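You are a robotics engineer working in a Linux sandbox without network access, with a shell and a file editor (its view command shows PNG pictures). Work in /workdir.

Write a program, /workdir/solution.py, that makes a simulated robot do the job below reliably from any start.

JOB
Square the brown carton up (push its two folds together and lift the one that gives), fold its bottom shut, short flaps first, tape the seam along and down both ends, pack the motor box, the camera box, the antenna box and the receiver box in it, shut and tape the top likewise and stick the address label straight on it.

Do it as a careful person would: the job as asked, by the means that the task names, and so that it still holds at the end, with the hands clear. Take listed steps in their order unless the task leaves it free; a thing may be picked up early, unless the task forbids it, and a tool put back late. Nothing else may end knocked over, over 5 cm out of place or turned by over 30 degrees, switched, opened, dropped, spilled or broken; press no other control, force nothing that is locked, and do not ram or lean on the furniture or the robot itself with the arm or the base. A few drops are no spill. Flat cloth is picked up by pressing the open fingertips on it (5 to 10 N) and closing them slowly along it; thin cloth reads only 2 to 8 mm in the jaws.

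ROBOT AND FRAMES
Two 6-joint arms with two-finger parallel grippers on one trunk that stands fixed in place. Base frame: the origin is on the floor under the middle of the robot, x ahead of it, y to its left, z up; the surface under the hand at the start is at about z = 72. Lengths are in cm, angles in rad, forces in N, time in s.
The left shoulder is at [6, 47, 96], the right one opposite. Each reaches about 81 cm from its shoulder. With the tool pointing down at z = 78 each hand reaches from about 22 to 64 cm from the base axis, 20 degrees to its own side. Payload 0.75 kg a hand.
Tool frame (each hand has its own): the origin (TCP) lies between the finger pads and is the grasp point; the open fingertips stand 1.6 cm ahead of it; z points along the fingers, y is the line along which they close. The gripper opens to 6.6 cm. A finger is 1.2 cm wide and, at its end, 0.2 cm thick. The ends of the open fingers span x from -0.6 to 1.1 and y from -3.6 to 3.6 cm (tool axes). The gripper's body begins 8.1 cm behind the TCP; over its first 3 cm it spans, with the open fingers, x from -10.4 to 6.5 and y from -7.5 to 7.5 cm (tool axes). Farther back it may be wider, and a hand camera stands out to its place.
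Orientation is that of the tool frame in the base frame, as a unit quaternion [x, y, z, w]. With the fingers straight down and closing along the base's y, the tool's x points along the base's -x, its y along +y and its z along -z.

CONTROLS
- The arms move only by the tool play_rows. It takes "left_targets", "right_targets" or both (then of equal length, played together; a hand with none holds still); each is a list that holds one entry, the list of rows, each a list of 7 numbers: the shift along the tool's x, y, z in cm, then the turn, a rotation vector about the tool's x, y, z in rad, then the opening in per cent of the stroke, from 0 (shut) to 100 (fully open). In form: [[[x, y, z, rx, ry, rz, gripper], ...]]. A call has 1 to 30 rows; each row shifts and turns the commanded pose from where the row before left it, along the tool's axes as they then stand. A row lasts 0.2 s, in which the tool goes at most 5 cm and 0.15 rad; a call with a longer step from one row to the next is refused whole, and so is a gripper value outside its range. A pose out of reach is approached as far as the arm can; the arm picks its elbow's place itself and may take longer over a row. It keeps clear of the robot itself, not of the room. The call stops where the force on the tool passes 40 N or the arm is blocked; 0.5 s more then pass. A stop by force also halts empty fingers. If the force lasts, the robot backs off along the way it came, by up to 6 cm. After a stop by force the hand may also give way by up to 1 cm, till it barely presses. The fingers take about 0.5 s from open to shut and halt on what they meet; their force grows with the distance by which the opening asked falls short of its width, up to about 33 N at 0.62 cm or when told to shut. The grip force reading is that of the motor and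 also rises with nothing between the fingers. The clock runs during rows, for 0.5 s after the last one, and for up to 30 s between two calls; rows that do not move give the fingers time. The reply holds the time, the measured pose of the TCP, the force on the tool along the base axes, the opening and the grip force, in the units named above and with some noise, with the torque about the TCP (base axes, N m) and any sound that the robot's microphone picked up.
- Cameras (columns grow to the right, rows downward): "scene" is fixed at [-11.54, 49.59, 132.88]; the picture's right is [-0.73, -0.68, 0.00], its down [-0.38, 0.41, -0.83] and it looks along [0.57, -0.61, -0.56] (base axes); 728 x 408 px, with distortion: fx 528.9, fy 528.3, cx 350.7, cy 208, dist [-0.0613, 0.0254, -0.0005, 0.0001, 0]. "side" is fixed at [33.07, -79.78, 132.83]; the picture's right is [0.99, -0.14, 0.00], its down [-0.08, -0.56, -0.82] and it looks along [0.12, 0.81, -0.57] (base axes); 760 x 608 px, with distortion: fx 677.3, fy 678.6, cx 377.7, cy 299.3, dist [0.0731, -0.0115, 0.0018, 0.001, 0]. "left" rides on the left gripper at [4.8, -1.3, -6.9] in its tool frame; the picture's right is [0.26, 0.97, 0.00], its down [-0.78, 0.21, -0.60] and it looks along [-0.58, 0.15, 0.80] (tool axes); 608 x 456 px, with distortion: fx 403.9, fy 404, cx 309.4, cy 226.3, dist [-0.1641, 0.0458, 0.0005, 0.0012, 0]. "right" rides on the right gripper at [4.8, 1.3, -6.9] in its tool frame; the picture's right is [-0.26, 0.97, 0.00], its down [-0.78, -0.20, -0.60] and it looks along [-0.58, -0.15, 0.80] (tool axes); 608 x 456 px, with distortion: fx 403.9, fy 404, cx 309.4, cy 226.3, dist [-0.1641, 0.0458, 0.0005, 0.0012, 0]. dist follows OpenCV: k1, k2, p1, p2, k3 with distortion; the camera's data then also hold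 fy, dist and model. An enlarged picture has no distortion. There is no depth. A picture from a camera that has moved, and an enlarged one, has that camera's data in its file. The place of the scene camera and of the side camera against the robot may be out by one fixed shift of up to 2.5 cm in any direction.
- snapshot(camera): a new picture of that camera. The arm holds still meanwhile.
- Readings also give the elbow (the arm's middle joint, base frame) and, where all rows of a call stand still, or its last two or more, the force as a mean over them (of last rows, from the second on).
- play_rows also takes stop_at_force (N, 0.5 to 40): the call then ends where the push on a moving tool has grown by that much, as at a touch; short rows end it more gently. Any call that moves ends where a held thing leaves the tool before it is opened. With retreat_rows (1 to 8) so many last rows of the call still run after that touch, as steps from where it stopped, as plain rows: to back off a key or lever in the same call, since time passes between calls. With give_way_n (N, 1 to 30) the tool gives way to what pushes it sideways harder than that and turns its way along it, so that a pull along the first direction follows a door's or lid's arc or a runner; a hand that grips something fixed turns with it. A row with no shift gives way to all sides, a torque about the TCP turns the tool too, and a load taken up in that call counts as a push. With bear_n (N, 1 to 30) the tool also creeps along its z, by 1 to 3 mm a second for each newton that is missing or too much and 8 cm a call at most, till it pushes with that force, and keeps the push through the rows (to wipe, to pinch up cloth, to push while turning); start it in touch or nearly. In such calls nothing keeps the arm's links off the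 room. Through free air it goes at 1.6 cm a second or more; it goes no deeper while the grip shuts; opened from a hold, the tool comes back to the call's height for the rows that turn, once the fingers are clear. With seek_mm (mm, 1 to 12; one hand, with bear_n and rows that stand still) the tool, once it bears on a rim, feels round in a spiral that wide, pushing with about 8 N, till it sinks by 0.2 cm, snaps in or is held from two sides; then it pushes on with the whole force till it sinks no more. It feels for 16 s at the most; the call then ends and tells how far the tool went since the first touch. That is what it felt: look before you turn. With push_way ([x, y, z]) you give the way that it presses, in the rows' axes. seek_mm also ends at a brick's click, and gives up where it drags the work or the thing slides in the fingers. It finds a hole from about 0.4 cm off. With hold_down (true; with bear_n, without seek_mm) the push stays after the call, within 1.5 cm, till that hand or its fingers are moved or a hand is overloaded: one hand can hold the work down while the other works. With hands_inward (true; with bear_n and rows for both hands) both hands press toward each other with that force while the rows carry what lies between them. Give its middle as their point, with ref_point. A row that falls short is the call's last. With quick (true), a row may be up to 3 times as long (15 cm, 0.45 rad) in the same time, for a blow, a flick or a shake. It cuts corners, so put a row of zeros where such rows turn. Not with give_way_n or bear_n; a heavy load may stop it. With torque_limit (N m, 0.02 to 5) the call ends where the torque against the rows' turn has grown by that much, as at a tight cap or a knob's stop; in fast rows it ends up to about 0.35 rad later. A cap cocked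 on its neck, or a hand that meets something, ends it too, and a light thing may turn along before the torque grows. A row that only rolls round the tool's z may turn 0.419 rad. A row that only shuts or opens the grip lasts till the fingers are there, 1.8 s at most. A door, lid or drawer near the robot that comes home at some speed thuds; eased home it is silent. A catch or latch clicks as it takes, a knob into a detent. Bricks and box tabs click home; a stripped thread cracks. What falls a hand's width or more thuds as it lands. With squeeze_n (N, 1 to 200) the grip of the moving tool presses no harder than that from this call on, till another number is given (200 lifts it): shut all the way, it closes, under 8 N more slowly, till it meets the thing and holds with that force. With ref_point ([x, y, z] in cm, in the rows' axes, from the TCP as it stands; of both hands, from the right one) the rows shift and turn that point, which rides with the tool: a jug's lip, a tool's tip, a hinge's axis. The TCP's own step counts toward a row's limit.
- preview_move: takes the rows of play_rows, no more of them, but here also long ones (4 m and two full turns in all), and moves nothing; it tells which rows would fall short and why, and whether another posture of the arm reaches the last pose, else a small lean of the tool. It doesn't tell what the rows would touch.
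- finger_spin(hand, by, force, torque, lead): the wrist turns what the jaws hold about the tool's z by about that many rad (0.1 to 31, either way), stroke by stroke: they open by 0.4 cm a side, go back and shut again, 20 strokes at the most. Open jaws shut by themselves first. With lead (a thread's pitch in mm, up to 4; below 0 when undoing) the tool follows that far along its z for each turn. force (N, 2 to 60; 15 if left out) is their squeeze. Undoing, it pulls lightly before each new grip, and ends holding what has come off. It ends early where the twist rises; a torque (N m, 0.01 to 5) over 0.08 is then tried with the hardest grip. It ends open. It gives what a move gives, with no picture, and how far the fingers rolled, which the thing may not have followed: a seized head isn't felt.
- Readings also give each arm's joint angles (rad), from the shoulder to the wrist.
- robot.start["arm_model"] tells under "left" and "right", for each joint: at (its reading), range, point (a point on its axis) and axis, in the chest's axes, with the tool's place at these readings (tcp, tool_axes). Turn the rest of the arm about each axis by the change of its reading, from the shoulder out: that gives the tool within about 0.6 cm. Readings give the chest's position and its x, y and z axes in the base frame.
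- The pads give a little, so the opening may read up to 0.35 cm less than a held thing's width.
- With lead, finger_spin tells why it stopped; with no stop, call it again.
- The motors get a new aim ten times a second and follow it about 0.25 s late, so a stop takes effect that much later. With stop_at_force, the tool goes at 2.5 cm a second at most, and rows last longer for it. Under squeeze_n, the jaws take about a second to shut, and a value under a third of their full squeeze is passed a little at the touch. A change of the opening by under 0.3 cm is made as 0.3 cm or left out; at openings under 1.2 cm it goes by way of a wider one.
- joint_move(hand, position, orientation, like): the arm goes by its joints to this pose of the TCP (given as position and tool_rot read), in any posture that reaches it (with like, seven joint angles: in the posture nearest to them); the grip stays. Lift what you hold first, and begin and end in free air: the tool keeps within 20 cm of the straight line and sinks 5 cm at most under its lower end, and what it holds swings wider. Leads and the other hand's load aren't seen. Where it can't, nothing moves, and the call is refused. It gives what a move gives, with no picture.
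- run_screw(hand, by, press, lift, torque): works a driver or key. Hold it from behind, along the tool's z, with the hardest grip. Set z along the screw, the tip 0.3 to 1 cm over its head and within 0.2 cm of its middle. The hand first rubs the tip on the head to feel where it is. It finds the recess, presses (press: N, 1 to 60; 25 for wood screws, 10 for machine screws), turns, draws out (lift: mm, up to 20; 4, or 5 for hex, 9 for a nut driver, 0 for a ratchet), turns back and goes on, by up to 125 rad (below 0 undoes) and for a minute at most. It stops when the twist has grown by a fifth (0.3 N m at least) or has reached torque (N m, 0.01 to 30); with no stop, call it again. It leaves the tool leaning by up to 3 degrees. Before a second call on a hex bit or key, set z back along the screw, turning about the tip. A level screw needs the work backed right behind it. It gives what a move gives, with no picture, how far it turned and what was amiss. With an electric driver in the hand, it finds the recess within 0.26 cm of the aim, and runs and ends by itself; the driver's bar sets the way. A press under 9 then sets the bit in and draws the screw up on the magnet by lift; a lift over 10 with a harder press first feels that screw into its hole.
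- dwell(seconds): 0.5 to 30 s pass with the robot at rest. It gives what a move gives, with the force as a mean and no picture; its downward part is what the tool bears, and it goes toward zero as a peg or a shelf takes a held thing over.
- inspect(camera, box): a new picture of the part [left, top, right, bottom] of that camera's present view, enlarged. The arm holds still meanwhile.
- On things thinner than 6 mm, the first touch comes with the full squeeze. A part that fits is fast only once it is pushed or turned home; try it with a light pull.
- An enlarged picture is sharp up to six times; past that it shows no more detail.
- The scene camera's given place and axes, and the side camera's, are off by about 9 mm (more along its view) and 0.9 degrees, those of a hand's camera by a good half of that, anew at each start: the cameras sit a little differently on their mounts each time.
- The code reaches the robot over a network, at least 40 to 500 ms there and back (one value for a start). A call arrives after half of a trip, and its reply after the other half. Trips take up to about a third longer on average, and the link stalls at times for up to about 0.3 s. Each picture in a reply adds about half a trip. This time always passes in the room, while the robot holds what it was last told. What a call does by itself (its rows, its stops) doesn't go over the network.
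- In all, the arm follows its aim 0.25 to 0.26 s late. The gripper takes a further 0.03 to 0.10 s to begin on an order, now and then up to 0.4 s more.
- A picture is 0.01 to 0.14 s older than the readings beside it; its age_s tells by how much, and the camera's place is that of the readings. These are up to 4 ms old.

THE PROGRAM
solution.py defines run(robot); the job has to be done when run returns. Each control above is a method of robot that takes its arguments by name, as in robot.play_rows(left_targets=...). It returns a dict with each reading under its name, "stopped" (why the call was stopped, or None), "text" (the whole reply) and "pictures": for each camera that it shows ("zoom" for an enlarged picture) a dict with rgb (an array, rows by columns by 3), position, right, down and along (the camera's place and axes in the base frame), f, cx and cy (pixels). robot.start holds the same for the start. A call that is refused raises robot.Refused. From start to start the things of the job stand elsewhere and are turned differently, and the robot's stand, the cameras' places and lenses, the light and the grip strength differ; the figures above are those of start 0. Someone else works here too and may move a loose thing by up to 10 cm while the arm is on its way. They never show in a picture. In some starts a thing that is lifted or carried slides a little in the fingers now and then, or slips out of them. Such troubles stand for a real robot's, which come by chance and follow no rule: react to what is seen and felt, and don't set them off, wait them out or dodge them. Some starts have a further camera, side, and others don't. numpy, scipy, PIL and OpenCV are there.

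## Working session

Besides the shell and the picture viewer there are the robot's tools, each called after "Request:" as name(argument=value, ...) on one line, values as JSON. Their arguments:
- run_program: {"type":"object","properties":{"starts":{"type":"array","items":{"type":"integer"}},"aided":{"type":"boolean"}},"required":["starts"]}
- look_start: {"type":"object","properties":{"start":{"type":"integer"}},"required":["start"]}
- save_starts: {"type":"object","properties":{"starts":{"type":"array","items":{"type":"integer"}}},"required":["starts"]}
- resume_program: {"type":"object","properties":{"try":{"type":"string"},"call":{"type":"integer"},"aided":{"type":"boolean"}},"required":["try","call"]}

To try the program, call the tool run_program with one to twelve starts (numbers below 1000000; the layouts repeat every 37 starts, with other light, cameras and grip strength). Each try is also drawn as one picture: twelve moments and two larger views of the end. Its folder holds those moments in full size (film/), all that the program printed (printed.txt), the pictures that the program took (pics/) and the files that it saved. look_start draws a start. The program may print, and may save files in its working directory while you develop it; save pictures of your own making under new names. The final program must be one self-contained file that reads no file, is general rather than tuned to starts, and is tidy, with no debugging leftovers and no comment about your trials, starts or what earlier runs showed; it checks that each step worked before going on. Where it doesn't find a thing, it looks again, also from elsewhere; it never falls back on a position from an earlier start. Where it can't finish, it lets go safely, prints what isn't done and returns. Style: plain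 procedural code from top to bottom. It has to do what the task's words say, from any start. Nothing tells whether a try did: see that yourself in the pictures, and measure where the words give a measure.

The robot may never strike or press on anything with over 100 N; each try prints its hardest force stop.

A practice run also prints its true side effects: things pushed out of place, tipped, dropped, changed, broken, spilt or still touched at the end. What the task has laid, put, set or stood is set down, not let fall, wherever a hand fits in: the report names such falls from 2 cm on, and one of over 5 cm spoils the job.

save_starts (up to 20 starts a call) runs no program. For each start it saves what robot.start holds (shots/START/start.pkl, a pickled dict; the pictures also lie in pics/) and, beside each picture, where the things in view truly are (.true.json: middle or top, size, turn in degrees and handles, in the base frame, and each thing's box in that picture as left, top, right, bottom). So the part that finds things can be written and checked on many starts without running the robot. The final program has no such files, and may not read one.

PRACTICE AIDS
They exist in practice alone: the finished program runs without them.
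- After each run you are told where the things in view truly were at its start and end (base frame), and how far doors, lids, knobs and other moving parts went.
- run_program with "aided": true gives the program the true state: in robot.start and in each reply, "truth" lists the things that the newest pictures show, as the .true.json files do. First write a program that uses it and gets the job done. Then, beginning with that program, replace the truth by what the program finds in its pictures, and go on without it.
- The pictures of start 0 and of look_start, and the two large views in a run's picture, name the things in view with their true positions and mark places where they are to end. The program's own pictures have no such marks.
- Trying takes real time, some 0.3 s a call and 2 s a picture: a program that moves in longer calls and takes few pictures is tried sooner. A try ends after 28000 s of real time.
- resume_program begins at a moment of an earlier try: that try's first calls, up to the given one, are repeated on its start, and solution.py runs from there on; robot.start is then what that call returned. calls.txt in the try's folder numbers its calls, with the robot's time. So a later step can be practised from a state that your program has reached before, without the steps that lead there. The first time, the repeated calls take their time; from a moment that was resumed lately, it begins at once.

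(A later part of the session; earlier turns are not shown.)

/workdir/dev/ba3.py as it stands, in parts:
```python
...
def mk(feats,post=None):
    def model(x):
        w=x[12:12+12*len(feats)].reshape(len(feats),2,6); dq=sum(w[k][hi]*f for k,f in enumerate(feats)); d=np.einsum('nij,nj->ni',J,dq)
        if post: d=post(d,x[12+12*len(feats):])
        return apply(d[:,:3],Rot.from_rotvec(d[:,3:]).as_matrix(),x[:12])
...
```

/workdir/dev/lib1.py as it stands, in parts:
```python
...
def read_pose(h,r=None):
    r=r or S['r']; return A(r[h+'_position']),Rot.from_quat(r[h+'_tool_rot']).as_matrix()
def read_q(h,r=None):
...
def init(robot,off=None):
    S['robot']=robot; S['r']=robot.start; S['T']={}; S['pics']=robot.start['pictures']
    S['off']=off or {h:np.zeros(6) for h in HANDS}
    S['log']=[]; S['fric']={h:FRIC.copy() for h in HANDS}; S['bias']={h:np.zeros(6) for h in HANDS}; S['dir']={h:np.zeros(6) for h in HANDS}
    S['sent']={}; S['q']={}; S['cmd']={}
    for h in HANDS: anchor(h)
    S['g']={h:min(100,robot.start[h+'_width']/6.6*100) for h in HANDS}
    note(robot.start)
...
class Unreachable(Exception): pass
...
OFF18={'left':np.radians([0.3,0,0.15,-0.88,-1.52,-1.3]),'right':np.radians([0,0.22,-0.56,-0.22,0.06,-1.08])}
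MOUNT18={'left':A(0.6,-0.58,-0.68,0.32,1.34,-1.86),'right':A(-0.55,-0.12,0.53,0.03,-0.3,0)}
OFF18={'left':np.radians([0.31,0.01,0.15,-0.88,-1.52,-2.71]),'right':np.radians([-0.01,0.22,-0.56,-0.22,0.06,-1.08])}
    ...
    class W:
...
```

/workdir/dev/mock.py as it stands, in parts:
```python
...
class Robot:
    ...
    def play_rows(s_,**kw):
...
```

View /workdir/v/a.jpg

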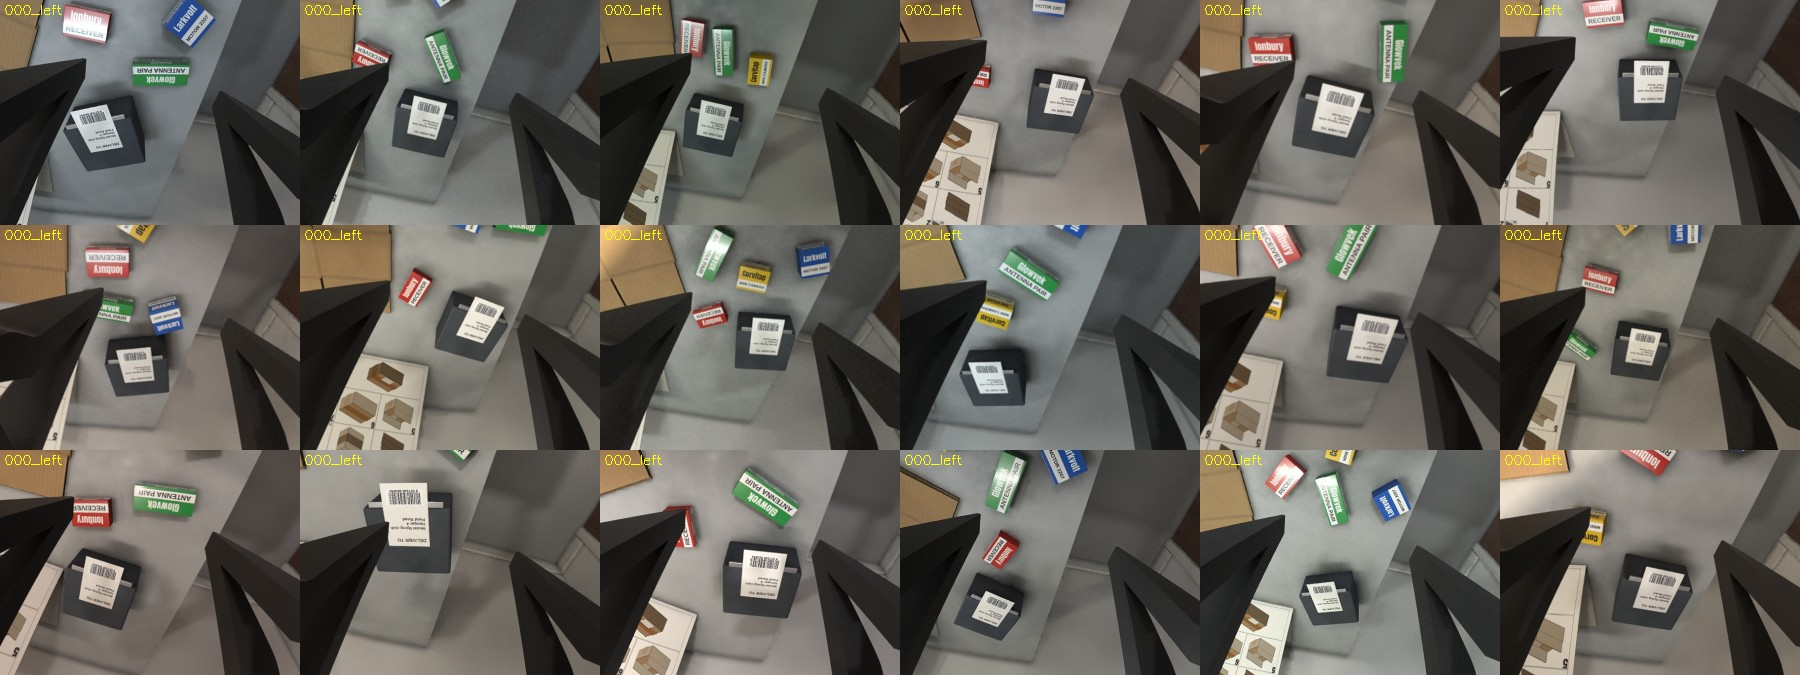

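```bash
mkdir -p /workdir/src; cd /workdir; cat > src/1_core.py <<'E'
"""Put up a flat carton, tape its bottom, pack four boxes, tape its top and label it.

Lengths are in cm and forces in N. A hand's pose is (place of the fingertips, tool axes as columns).
On the carton, u runs along the seam toward the right hand and v across it, away from the robot.
"""
import itertools
import re

import cv2
import numpy as np
from scipy.optimize import least_squares
from scipy.spatial import cKDTree
from scipy.spatial.transform import Rotation

HANDS = ("left", "right")
OTHER = {"left": "right", "right": "left"}
SIDE = {"left": -1.0, "right": 1.0}
X, Y, Z = np.eye(3)
NONE = np.zeros(3)

TABLE = 72.0
DECK, DECK_FRONT = 83.3, 20.0
OPEN, TIP = 6.6, 1.6
UPPER_ARM, FOREARM, HAND_LENGTH, KINK = 30.58, 30.0, 21.58, 0.1962
LOWEST = np.array([-3.054, -1.815, 0.035, -3.054, -1.833, -3.054])
HIGHEST = np.array([3.054, 1.222, 3.107, 3.054, 2.199, 3.054])
STIFFNESS = np.array([66, 250, 290, 25, 100, 5]) * 100.0
FRICTION = np.array([0.0015, 0.0115, 0.0095, 0.004, 0.005, 0.003])
FLANGE = np.array([[0.0, 0, 1], [0, 1, 0], [-1, 0, 0]])
REST = np.array([0.25, -0.35, 1.9, 0.0, 1.3, 0.25])

LINK = {}    # the robot and its last reply
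ARM = {}     # for each hand: its aim, its calibration and what it holds
WORLD = {}   # for each thing: the blocks (middle, axes, half sizes) that the arms keep clear of


class Trouble(Exception):
    """A step did not go as planned."""


# ---------------------------------------------------------------- geometry

def vec(*values):
    return np.array(values, float)


def unit(v):
    return v / np.linalg.norm(v)


def norm(v):
    return float(np.linalg.norm(v))


def sin(degrees):
    return np.sin(np.radians(degrees))


def cos(degrees):
    return np.cos(np.radians(degrees))


def heading(degrees):
    return vec(cos(degrees), sin(degrees), 0)


def bearing(v):
    return float(np.degrees(np.arctan2(v[1], v[0])))


def wrap(degrees, period=360):
    return (degrees + period / 2) % period - period / 2


def turn(axis, degrees):
    return cv2.Rodrigues(unit(axis) * np.radians(degrees))[0]


def turn_of(axes):
    return Rotation.from_matrix(axes).as_rotvec()


def frame(along, closing):
    """Tool axes with the fingers pointing `along` and closing about the way of `closing`."""
    z = unit(along)
    y = unit(closing - z * (closing @ z))
    return np.column_stack([np.cross(y, z), y, z])


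def block(middle, axes, size):
    return np.asarray(middle, float), axes, np.asarray(size, float) / 2


def corners(part):
    middle, axes, half = part
    return middle + (np.array(list(itertools.product((-1, 1), repeat=3))) * half) @ axes.T


def skin(low, high, step=1.3):
    """Points on the faces of an upright block."""
    lines = [np.linspace(a, b, int((b - a) / step) + 2) for a, b in zip(low, high)]
    points = np.stack(np.meshgrid(*lines), -1).reshape(-1, 3)
    return points[(np.isclose(points, low) | np.isclose(points, high)).any(1)]


def distance(points, part):
    middle, axes, half = part
    beyond = np.abs((points - middle) @ axes) - half
    return np.linalg.norm(np.maximum(beyond, 0), axis=-1) + np.minimum(beyond.max(-1), 0)


# ---------------------------------------------------------------- the arms

def shoulder(hand):
    return vec(6, -47 * SIDE[hand], 96)


def about(axis, angle):
    return cv2.Rodrigues(axis * angle)[0]


def chain(hand, q):
    """The fingertips, the tool's axes, and a point and the axis of each joint."""
    s, base = SIDE[hand], shoulder(hand)
    waist = about(Z, s * q[0])
    elbow = base + waist @ about(Y, q[1] + KINK) @ Z * UPPER_ARM
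    forearm = waist @ about(Y, q[1] + q[2] - np.pi / 2)
    wrist = elbow + FOREARM * forearm[:, 0]
    rolled = forearm @ about(X, s * q[3])
    flange = rolled @ about(Y, q[4]) @ about(X, s * q[5])
    points = np.array([base, base, elbow, wrist, wrist, wrist])
    axes = np.array([s * Z, waist[:, 1], waist[:, 1], s * forearm[:, 0], rolled[:, 1], s * flange[:, 0]])
    return wrist + HAND_LENGTH * flange[:, 0], flange @ FLANGE, points, axes


def forward(hand, q):
    return chain(hand, q)[:2]


def levers(hand, q, point=NONE):
    """How a point of the tool moves and how the tool turns with each joint."""
    tip, tool, points, axes = chain(hand, q)
    return np.cross(axes, tip + tool @ point - points).T, axes.T


def inverse(hand, tip, tool, near=None):
    """Joint angles for a pose, or None where it lies out of reach or past a joint's limit."""
    s = SIDE[hand]
    wrist = tip - HAND_LENGTH * tool[:, 2] - shoulder(hand)
    reach, radius = norm(wrist), np.hypot(wrist[0], wrist[1])
    if not 10 < reach < UPPER_ARM + FOREARM - 0.4:
        return None
    waist = np.arctan2(wrist[1], wrist[0])
    lift = np.arctan2(radius, wrist[2]) - np.arccos((UPPER_ARM**2 + reach**2 - FOREARM**2) / (2 * UPPER_ARM * reach))
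    dip = np.arctan2(UPPER_ARM * np.cos(lift) - wrist[2], radius - UPPER_ARM * np.sin(lift))
    m = (about(Z, waist) @ about(Y, dip)).T @ tool @ FLANGE.T
    q = vec(s * waist, lift - KINK, dip - lift + KINK + np.pi / 2, s * np.arctan2(m[1, 0], -m[2, 0]),
            np.arccos(np.clip(m[0, 0], -1, 1)), s * np.arctan2(m[0, 1], m[0, 2]))
    jumps = near is not None and np.abs(q - near).max() > 1.2
    return None if jumps or (q < LOWEST + 0.05).any() or (q > HIGHEST - 0.05).any() else q


def ease(hand, q):
    """How far a posture stays from the limits of reach, of the joints and of a straight wrist."""
    stretch = UPPER_ARM + FOREARM - norm(chain(hand, q)[2][3] - shoulder(hand))
    return min((q - LOWEST).min(), (HIGHEST - q).min(), q[4] - 0.1, stretch / 10)


def read_pose(hand):
    reply = LINK["reply"]
    tool = Rotation.from_quat(reply[hand + "_tool_rot"]).as_matrix()
    return np.array(reply[hand + "_position"]) + TIP * tool[:, 2], tool


def read_joints(hand):
    return np.array(LINK["reply"][hand + "_joint angles"])[[0, 1, 3, 4, 5, 6]]


def joints(hand):
    return read_joints(hand) + ARM[hand]["offset"]


def pose(hand):
    return forward(hand, joints(hand))


def aim(hand):
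    return forward(hand, ARM[hand]["q"])


def width(hand):
    return LINK["reply"][hand + "_width"]


def lag(hand):
    return ARM[hand]["q"] - joints(hand)


def connect(robot):
    LINK.update(robot=robot, reply=robot.start, heard=[])
    for hand in HANDS:
        ARM[hand] = dict(offset=np.zeros(6), mount=np.zeros(6), bias=np.zeros(6), friction=FRICTION.copy(), trails=[],
                         opening=min(width(hand), OPEN), load=None, point=NONE)
        anchor(hand)


def anchor(hand):
    """After a stop the robot takes the measured pose for its aim; follow suit."""
    ARM[hand].update(sent=read_pose(hand), q=joints(hand), way=np.zeros(6), trim=np.zeros(6), push=NONE)


# ---------------------------------------------------------------- keeping clear

def hand_shape(hand, opening):
    """The convex parts of a hand as points in the tool's axes, from the fingertips."""
    fingers = [np.array([(x * min(0.55 + 0.33 * d, 2.9), s * (opening / 2 + y), -d)
                         for d in np.arange(0, 9.4, 0.77) for x in (-1, 0, 1) for y in (0.05 * d, min(0.2 + 0.4 * d, 2.55))])
               for s in (-1, 1)]
    lens = 1.3 * SIDE[hand]
    return fingers + [skin((-2, -7.5, -11.9), (2, 7.5, -9.3), 1.6), skin((3.5, lens - 1.2, -10.6), (6.5, lens + 1.2, -8.9)),
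                      skin((-12, -2.3, -15.6), (-6.5, 2.3, -10.9), 1.9), skin((-4.3, -3, -23), (2, 3, -11), 2.5)]


SHAPES = {}
LIMB = skin((-2.5, -2.8, -3), (2.5, 2.8, 30), 3)


def body(hand, q, opening):
    """The convex parts of an arm, with what it holds, as points in the base frame."""
    key = hand, round(opening * 4) / 4
    if key not in SHAPES:
        SHAPES[key] = hand_shape(*key)
    tip, tool, points, axes = chain(hand, q)
    load = ARM[hand]["load"]
    parts = [tip + part @ tool.T for part in SHAPES[key] + ([] if load is None else [load])]
    return parts + [points[2] + LIMB @ frame(points[3] - points[2], axes[1]).T]


def room(hand, q, opening, but=()):
    """The least distance from an arm to the table, the robot's deck and the things not named in `but`."""
    points = np.vstack(body(hand, q, opening))
    least = 99.0 if "table" in but else points[:, 2].min() - TABLE
    if "deck" not in but:
        least = min(least, distance(points, block((DECK_FRONT - 25, 0, DECK - 10), np.eye(3), (50, 130, 20))).min())
    for name, parts in WORLD.items():
        if name not in but:
            for part in parts:
                least = min(least, distance(points, part).min())
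    return least


def apart(qs, openings):
    left, right = (np.vstack(body(hand, qs[hand], openings[hand])) for hand in HANDS)
    return min(cKDTree(left).query(right, distance_upper_bound=9)[0].min(), 9)


def between(hand, q0, q1, step=4.4, swing=0.13):
    """Postures on the way from q0 to q1, with no more than one row between any two."""
    count = 1
    while True:
        qs = [q0 + (q1 - q0) * k / count for k in range(count + 1)]
        poses = [forward(hand, q) for q in qs]
        worst = max(max(norm(a[0] - b[0]) / step, norm(a[1] - b[1]) / 1.414 / swing) for a, b in zip(poses, poses[1:]))
        if worst <= 1:
            return qs[1:]
        count = int(count * worst) + 1


def detours(hand, q):
    """Postures that lie above a posture, or back from it."""
    tip, tool = forward(hand, q)
    home = unit((shoulder(hand) - tip) * (1, 1, 0))
    shifts = [7 * Z, 5 * Z - 6 * tool[:, 2], 14 * Z, 12 * Z + 10 * home, 22 * Z + 8 * home]
    found = [inverse(hand, tip + shift, tool, q) for shift in shifts]
    return [q] + [other for other in found if other is not None]


def route(hand, goal, opening, around=None):
    """A free way from the present aim to a posture; `around` is where the other arm stands, if it counts."""
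    start, other = ARM[hand]["q"], OTHER[hand]
    wide = max(opening, ARM[hand]["opening"])

    def clearance(q):
        gap = 9 if around is None else apart({hand: q, other: around[0]}, {hand: wide, other: around[1]})
        return min(room(hand, q, wide), gap - 1)

    ends = [(forward(hand, q)[0], clearance(q) - 0.4) for q in (start, goal)]
    legs = {}

    def free(q):
        tip = forward(hand, q)[0]
        return clearance(q) >= min([2.2] + [gap + 0.2 * norm(tip - place) for place, gap in ends])

    def leg(a, b):
        key = a.tobytes(), b.tobytes()
        if key not in legs:
            qs = between(hand, a, b) if norm(a - b) > 1e-6 else []
            legs[key] = qs if all(free(q) for q in qs[1::2] + qs[::2]) else None
        return legs[key]

    ways = []
    for a, b in itertools.product(detours(hand, start), detours(hand, goal)):
        high = (a + b) / 2 - vec(0, 0.45, 0.1, 0, 0, 0)
        ways += [[start, a, b, goal], [start, a, high, b, goal], [start, a, REST, b, goal]]
    for way in sorted(ways, key=lambda way: sum(norm((a - b) * (1, 1, 1, 0.4, 0.4, 0.2)) for a, b in zip(way, way[1:]))):
        if all(leg(a, b) is not None for a, b in zip(way, way[1:])):
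            return [q for a, b in zip(way, way[1:]) for q in leg(a, b)] or [goal]
    return None


# ---------------------------------------------------------------- moving

def row(hand, q, opening, push):
    """The next row of play_rows, led ahead by the joints' friction and by the force that is wanted."""
    arm = ARM[hand]
    arm["way"] = np.clip(arm["way"] + (q - arm["q"]) / 0.002, -1, 1)
    lead = arm["bias"] + arm["trim"] + arm["friction"] * arm["way"] + levers(hand, q, arm["point"])[0].T @ push / STIFFNESS
    tip, tool = forward(hand, q - arm["offset"] + lead)
    was_tip, was_tool = arm["sent"]
    shift = was_tool.T @ (tip - TIP * tool[:, 2] - was_tip + TIP * was_tool[:, 2])
    swing = turn_of(was_tool.T @ tool)
    share = min(1, 4.95 / max(norm(shift), 1e-6), 0.149 / max(norm(swing), 1e-6))
    tool = was_tool @ cv2.Rodrigues(share * swing)[0]
    tip = was_tip - TIP * was_tool[:, 2] + was_tool @ shift * share + TIP * tool[:, 2]
    arm.update(q=q, opening=opening, push=push, sent=(tip, tool))
    return [float(x) for x in (*share * shift, *share * swing, np.clip(opening / OPEN, 0, 1) * 100)]


def play(tracks):
    """Play lists of (joint angles, opening, force) for one or both hands."""
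    count = max(len(track) for track in tracks.values())
    tracks = {hand: tracks.get(hand) or [(ARM[hand]["q"], ARM[hand]["opening"], ARM[hand]["push"])] for hand in HANDS}
    done = repeats = 0
    while done < count:
        steps = range(done, min(done + 30, count))
        rows = {hand + "_targets": [[row(hand, *track[min(k, len(track) - 1)]) for k in steps]] for hand, track in tracks.items()}
        reply = LINK["reply"] = LINK["robot"].play_rows(**rows)
        LINK["heard"] += [line for line in reply["text"].split("\n") if line.startswith("heard")]
        short = [hand for hand in HANDS if any(key.startswith(hand + " hand out of reach") for key in reply)]
        for hand in HANDS if reply["stopped"] else short:
            anchor(hand)
        if short:
            raise Trouble(f"the {short[0]} hand fell short of its way")
        if not reply["stopped"]:
            done += len(steps)
            continue
        carrying = any(ARM[hand]["load"] is not None and hand in reply["stopped"] for hand in HANDS)
        at = re.search(r"row (\d+)", reply["stopped"])
        repeats += 1
        if "held thing" not in reply["stopped"] or carrying or not at or repeats > 5:
            raise Trouble(reply["stopped"])
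        done += int(at[1]) - 1


def straight(hand, q, targets, counts):
    """Rows along straight lines through targets (tip, tool, opening, force), or None where one is out of reach."""
    track = []
    for (tip0, tool0, _, push0), (tip1, tool1, opening, push1), count in zip(targets, targets[1:], counts):
        swing = turn_of(tool0.T @ tool1)
        for k in np.arange(1, count + 1) / count:
            q = inverse(hand, tip0 + (tip1 - tip0) * k, tool0 @ cv2.Rodrigues(swing * k)[0], q)
            if q is None:
                return None
            track.append((q, opening, push0 + (push1 - push0) * k))
    return track


def at(tip=None, tool=None, opening=None, push=None):
    """A target; what is left out stays as it is."""
    return tip, tool, opening, push


def move(*stages, speed=3.0, swing=0.11):
    """Go straight through stages, each a target for one or both hands, at so many cm and rad a row."""
    hands = [hand for hand in HANDS if any(hand in stage for stage in stages)]
    targets = {hand: [(*aim(hand), ARM[hand]["opening"], ARM[hand]["push"])] for hand in hands}
    counts = []
    for stage in stages:
        most = 0
        for hand in hands:
            old = targets[hand][-1]
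            new = tuple(was if wanted is None else wanted for was, wanted in zip(old, stage.get(hand, at())))
            targets[hand].append(new)
            most = max(most, norm(new[0] - old[0]) / speed, norm(turn_of(old[1].T @ new[1])) / swing, norm(new[3] - old[3]) / 3)
        counts.append(int(most) + 1)
    tracks = {hand: straight(hand, ARM[hand]["q"], targets[hand], counts) for hand in hands}
    if any(track is None for track in tracks.values()):
        raise Trouble("a straight move leaves the arm's reach")
    play(tracks)


def go(hand, *target, speed=3.0, swing=0.11, **named):
    move({hand: at(*target, **named)}, speed=speed, swing=swing)


def shift(hand, by, **named):
    go(hand, aim(hand)[0] + by, **named)


def grip(hand, opening, rows=3):
    move(*[{hand: at(opening=opening)}] * rows)


def learn(hand):
    """Update the model of how far each joint trails its command, from a move in free air."""
    arm = ARM[hand]
    trail = lag(hand) + arm["bias"] + arm["friction"] * arm["way"]
    arm["trails"] = arm["trails"][-39:] + [(arm["way"].copy(), trail)]
    ways, trails = (np.array(column) for column in zip(*arm["trails"]))
    for j in range(6):
        good = (np.abs(ways[:, j]) > 0.99) & (np.abs(trails[:, j]) < 0.06)
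        terms = np.vstack([np.column_stack([np.ones(good.sum()), ways[good, j]]), 0.8 * np.eye(2)])
        bias, friction = np.linalg.lstsq(terms, np.r_[trails[good, j], 0, 0.8 * FRICTION[j]], rcond=None)[0]
        arm["bias"][j], arm["friction"][j] = bias, max(friction, 0.4 * FRICTION[j])


def travel(goals):
    """Bring hands through free air to postures; goals maps a hand to (joint angles, opening)."""
    if any(q is None for q, _ in goals.values()):
        raise Trouble("a pose is out of reach")
    now = {hand: (ARM[hand]["q"], ARM[hand]["opening"]) for hand in HANDS}
    plans = []
    if len(goals) == 2:
        ways = {hand: route(hand, *goals[hand]) for hand in HANDS}
        if all(ways.values()):
            need = min([3.5] + [apart(*({hand: end[hand][i] for hand in HANDS} for i in (0, 1))) - 0.5 for end in (now, goals)])
            openings = {hand: goals[hand][1] for hand in HANDS}
            steps = range(max(len(way) for way in ways.values()))
            if all(apart({hand: way[min(k, len(way) - 1)] for hand, way in ways.items()}, openings) >= need for k in steps):
                plans = [ways]
    for order in itertools.permutations(goals):
        if not plans:
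            places = dict(now)
            for hand in order:
                plans.append({hand: route(hand, *goals[hand], places[OTHER[hand]])})
                places[hand] = goals[hand]
            plans = plans if all(way for plan in plans for way in plan.values()) else []
    if not plans:
        raise Trouble("no free way for the arms")
    for ways in plans:
        tracks = {}
        for hand, way in ways.items():
            ARM[hand]["trim"] = np.zeros(6)
            before = way[-2] if len(way) > 1 else ARM[hand]["q"]
            tracks[hand] = [(q, goals[hand][1], NONE) for q in way[:-1] + [0.3 * before + 0.7 * way[-1], way[-1]]]
        play(tracks)
        for hand in ways:
            if norm(pose(hand)[0] - aim(hand)[0]) > 4:
                anchor(hand)
                raise Trouble(f"the {hand} hand did not get where it was sent")
            if ARM[hand]["load"] is None:
                learn(hand)


def reach(targets):
    """Travel to targets (tip, tool, opening)."""
    travel({hand: (inverse(hand, tip, tool), ARM[hand]["opening"] if opening is None else opening)
            for hand, (tip, tool, opening, _) in targets.items()})


def settle(*hands, within=0.2):
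    """In free air, trim the commands till the hands stand where they are meant to."""
    for _ in range(3):
        tracks = {}
        for hand in hands:
            arm, error = ARM[hand], lag(hand)
            reaches = levers(hand, arm["q"], arm["point"])[0]
            if norm(reaches @ error) > within or np.abs(error).max() > 0.025:
                matters = (np.linalg.norm(reaches, axis=0) * np.abs(error) > within / 3) | (np.abs(error) > 0.012)
                arm["trim"] = np.clip(arm["trim"] + 0.85 * error * matters, -0.07, 0.07)
                back = matters & (error * arm["way"] < 0)
                arm["way"] = np.where(back, 0.6 * np.sign(error), arm["way"])
                tracks[hand] = [(arm["q"], arm["opening"], arm["push"])]
        if not tracks:
            return
        play(tracks)


E
cat > src/2_sight.py <<'E'
# ---------------------------------------------------------------- pictures

LENS = {hand: vec(4.76, 1.26 * SIDE[hand], -8.52) for hand in HANDS}
GAZE = {hand: unit(vec(-0.58, -0.15 * SIDE[hand], 0.8)) for hand in HANDS}


def picture(hand):
    """A picture of a hand's camera without distortion, with the readings that belong to it."""
    reply = LINK["reply"] = LINK["robot"].snapshot(camera=hand)
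    shot = reply["pictures"][hand]
    lens = np.array([[shot["f"], 0, shot["cx"]], [0, shot.get("fy", shot["f"]), shot["cy"]], [0, 0, 1]])
    rgb = cv2.undistort(shot["rgb"], lens, np.asarray(shot.get("dist", np.zeros(5)), float))
    axes = Rotation.from_matrix(np.column_stack([shot["right"], shot["down"], shot["along"]])).as_matrix()
    view = dict(hand=hand, rgb=rgb, lens=lens, read=(read_joints(hand), np.asarray(shot["position"], float), axes))
    place(view, ARM[hand]["offset"], ARM[hand]["mount"])
    view["hidden"] = cover(view, [part for arm in HANDS for part in body(arm, joints(arm), width(arm))[:2 if arm == hand else None]], 12)
    return view


def place(view, offset, mount):
    """Work out where the camera truly was, given the joints' offsets and the error of its mount."""
    q, eye, axes = view["read"]
    read_tip, read_tool = forward(view["hand"], q)
    tip, tool = forward(view["hand"], q + offset)
    view["eye"] = tip + tool @ (read_tool.T @ (eye - read_tip) + mount[:3])
    view["axes"] = tool @ read_tool.T @ axes @ cv2.Rodrigues(mount[3:])[0]


def project(view, points):
    seen = (points - view["eye"]) @ view["axes"]
    return (seen / np.maximum(seen[..., 2:], 0.5)) @ view["lens"][:2].T


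def rays(view, pixels):
    return np.column_stack([pixels, np.ones(len(pixels))]) @ np.linalg.inv(view["lens"]).T @ view["axes"].T


def cover(view, shapes, margin=0, scale=1.0):
    """A mask of the pixels that convex sets of points cover."""
    mask = np.zeros([round(side * scale) for side in view["rgb"].shape[:2]], np.uint8)
    for points in shapes:
        points = points[(points - view["eye"]) @ view["axes"][:, 2] > 0.5]
        if len(points) > 2:
            pixels = np.clip((project(view, points) + 0.5) * scale - 0.5, -4000, 4000)
            cv2.fillConvexPoly(mask, cv2.convexHull(np.round(pixels * 8).astype(np.int32)), 1, shift=3)
    return cv2.dilate(mask, np.ones((2 * margin + 1,) * 2, np.uint8)) > 0 if margin else mask > 0


# ---------------------------------------------------------------- calibration

def landmarks(view):
    grey = cv2.resize(cv2.cvtColor(view["rgb"], cv2.COLOR_RGB2GRAY), None, fx=2, fy=2, interpolation=cv2.INTER_CUBIC)
    mask = cv2.resize((~view["hidden"]).astype(np.uint8), grey.shape[::-1], interpolation=cv2.INTER_NEAREST)
    marks, looks = cv2.SIFT_create(1500, contrastThreshold=0.02).detectAndCompute(grey, mask)
    if len(marks) < 2:
        return np.zeros((0, 3)), None
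    pixels = (np.array([mark.pt for mark in marks]) - 0.75) / 2
    return rays(view, pixels) @ view["axes"], looks


def crossing(eyes0, rays0, eyes1, rays1):
    """Where pairs of rays come nearest, and by what angle they miss each other."""
    rays0, rays1 = (r / np.linalg.norm(r, axis=1, keepdims=True) for r in (rays0, rays1))
    base, normal = eyes1 - eyes0, np.cross(rays0, rays1)
    square = (normal**2).sum(1) + 1e-9
    depth = (np.cross(base, rays1) * normal).sum(1) / square
    spread = np.sqrt((np.cross(base, rays0)**2).sum(1) + (np.cross(base, rays1)**2).sum(1))
    return eyes0 + rays0 * depth[:, None], (base * normal).sum(1) / spread


def pair_landmarks(views):
    """Rows of (first view, second view, ray in the first, ray in the second) for landmarks seen twice."""
    marks, pairs = [landmarks(view) for view in views], []
    for i, j in itertools.combinations(range(len(views)), 2):
        if marks[i][1] is None or marks[j][1] is None or norm(views[i]["eye"] - views[j]["eye"]) < 3:
            continue
        alike = np.array([(a.queryIdx, a.trainIdx) for a, b in cv2.BFMatcher().knnMatch(marks[i][1], marks[j][1], k=2)
                          if a.distance < 0.72 * b.distance], int).reshape(-1, 2)
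        first, second = marks[i][0][alike[:, 0]], marks[j][0][alike[:, 1]]
        points, miss = crossing(views[i]["eye"], first @ views[i]["axes"].T, views[j]["eye"], second @ views[j]["axes"].T)
        likely = (np.abs(miss) < 0.14) & (np.abs(points[:, 2] - TABLE - 10) < 35) & (points[:, 0] > 10)
        if likely.sum() >= 10:
            first, second = first[likely], second[likely]
            fits = cv2.findEssentialMat(first[:, :2], second[:, :2], np.eye(3), cv2.RANSAC, 0.999, 0.003)[1]
            if fits is not None and fits.sum() >= 10:
                kept = np.flatnonzero(fits)
                pairs += [(i, j, *first[k], *second[k]) for k in kept[::1 + len(kept) // 120]]
    return np.array(pairs).reshape(-1, 8)


def calibrate(views):
    """Find the joints' offsets and the cameras' mount errors that make all views agree.

    Returns the landmarks' places, or None where the pictures do not settle it.
    """
    pairs = pair_landmarks(views)
    if len(pairs) < 150:
        return None
    i, j = pairs[:, :2].astype(int).T
    usual = np.tile(np.r_[np.radians([0.7, 0.7, 0.9, 2.5, 2.5, 2.5]), [0.5] * 3, [0.009] * 3], 2)

    def cross(x):
        for view in views:
            errors = (x * usual).reshape(2, 2, 6)[HANDS.index(view["hand"])]
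            place(view, *errors)
        eyes, axes = (np.array([view[key] for view in views]) for key in ("eye", "axes"))
        return crossing(eyes[i], np.einsum("nij,nj->ni", axes[i], pairs[:, 2:5]), eyes[j], np.einsum("nij,nj->ni", axes[j], pairs[:, 5:]))

    x = np.zeros(24)
    for noise in (0.05, 0.02, 0.008, 0.004, 0.002, 0.0015):
        def misfit(x):
            miss = cross(x)[1] / noise
            return np.r_[np.sign(miss) * np.sqrt(np.log1p(miss**2)), x]
        x = least_squares(misfit, x, method="lm", max_nfev=150).x
    points, miss = cross(x)
    good = np.abs(miss) < 0.003
    if good.mean() < 0.6:
        return None
    for hand, (offset, mount) in zip(HANDS, (x * usual).reshape(2, 2, 6)):
        ARM[hand]["q"] = ARM[hand]["q"] + offset - ARM[hand]["offset"]
        ARM[hand].update(offset=offset, mount=mount)
    return points[good]


E
cat > dev/ld.py <<'E'
"load the sources as one namespace: from ld import *"
import glob,pickle,json,sys,time
for _f in sorted(glob.glob('/workdir/src/[0-9]*.py')): exec(compile(open(_f).read(),_f,'exec'),globals())
np.set_printoptions(precision=2,suppress=True,linewidth=200)
def things(s):
    T={}
    for f in sorted(glob.glob(f'/workdir/shots/{s}/pics/*.true.json')):
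        for t in json.load(open(f))['things']: T[t['name']]=t
    return T
class Still:
    def __init__(s,r): s.start=r
    def snapshot(s,camera): return s.start
E
cat > /tmp/t.py <<'E'
import sys; sys.path.insert(0,'/workdir/dev')
from ld import *
import lib1
V=pickle.load(open('/workdir/runs/007_start18/views.pkl','rb')); W=[]
for v in V:
    r=dict(v['r'],pictures={v['h']:v['pic']}); connect(Still(r)); W.append(picture(v['h']))
ims=[np.where(w['hidden'][...,None],w['rgb']//2+np.uint8([100,0,0]),w['rgb'])[::2,::2] for w in W[::5][:10]]
cv2.imwrite('/workdir/v/a.jpg',np.vstack([np.hstack(ims[:5]),np.hstack(ims[5:])])[...,::-1])
for sub in (W[::2],W[1::2],W[::3],W[1::3],W[2::3]):
    for w in sub: place(w,np.zeros(6),np.zeros(6))
    t=time.time(); P=calibrate(sub); print(len(sub),None if P is None else len(P),round(time.time()-t,1),*[np.r_[np.degrees(ARM[h]['offset']),ARM[h]['mount'][:3],np.degrees(ARM[h]['mount'][3:])] for h in HANDS],sep='\n  ')
print([np.r_[np.degrees(lib1.OFF18[h]),lib1.MOUNT18[h]] for h in HANDS])
E
python3 /tmp/t.py
```

```text
26
  4040
  18.9
  [ 0.36 -0.02  0.14 -0.88 -1.54 -0.53  0.65 -0.38 -0.7   0.34  0.07 -0.08]
  [-0.08  0.27 -0.59 -0.21  0.12 -0.82 -0.56 -0.13  0.4   0.05 -0.14 -0.31]
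26
  3683
  22.8
  [ 0.12  0.11  0.15 -0.85 -1.5  -0.63  0.66 -0.41 -0.67  0.27  0.17 -0.26]
  [ 0.05  0.36 -0.71 -0.29 -0.02 -1.13 -0.56  0.01  0.7  -0.06 -0.48 -0.06]
18
  1338
  14.1
  [ 0.4   0.07  0.1  -0.84 -1.5  -0.16  0.69 -0.32 -0.66  0.26 -0.15  0.1 ]
  [-0.07  0.24 -0.45 -0.14  0.04 -0.93 -0.43 -0.19  0.41  0.02 -0.08 -0.21]
17
  1896
  19.3
  [ 0.21 -0.06  0.13 -0.88 -1.54 -0.56  0.66 -0.31 -0.69  0.35 -0.04 -0.12]
  [-0.04  0.14 -0.6  -0.26  0.05 -1.12 -0.57 -0.24  0.66  0.02 -0.14  0.01]
17
  1856
  9.7
  [ 0.19  0.15  0.1  -0.85 -1.53 -0.46  0.66 -0.4  -0.71  0.33  0.09  0.01]
  [-0.03  0.41 -0.71 -0.19 -0.02 -0.91 -0.65 -0.12  0.54  0.12 -0.28 -0.27]
[array([ 0.31,  0.01,  0.15, -0.88, -1.52, -2.71,  0.6 , -0.58, -0.68,  0.32,  1.34, -1.86]), array([-0.01,  0.22, -0.56, -0.22,  0.06, -1.08, -0.55, -0.12,  0.53,  0.03, -0.3 ,  0.  ])]
```

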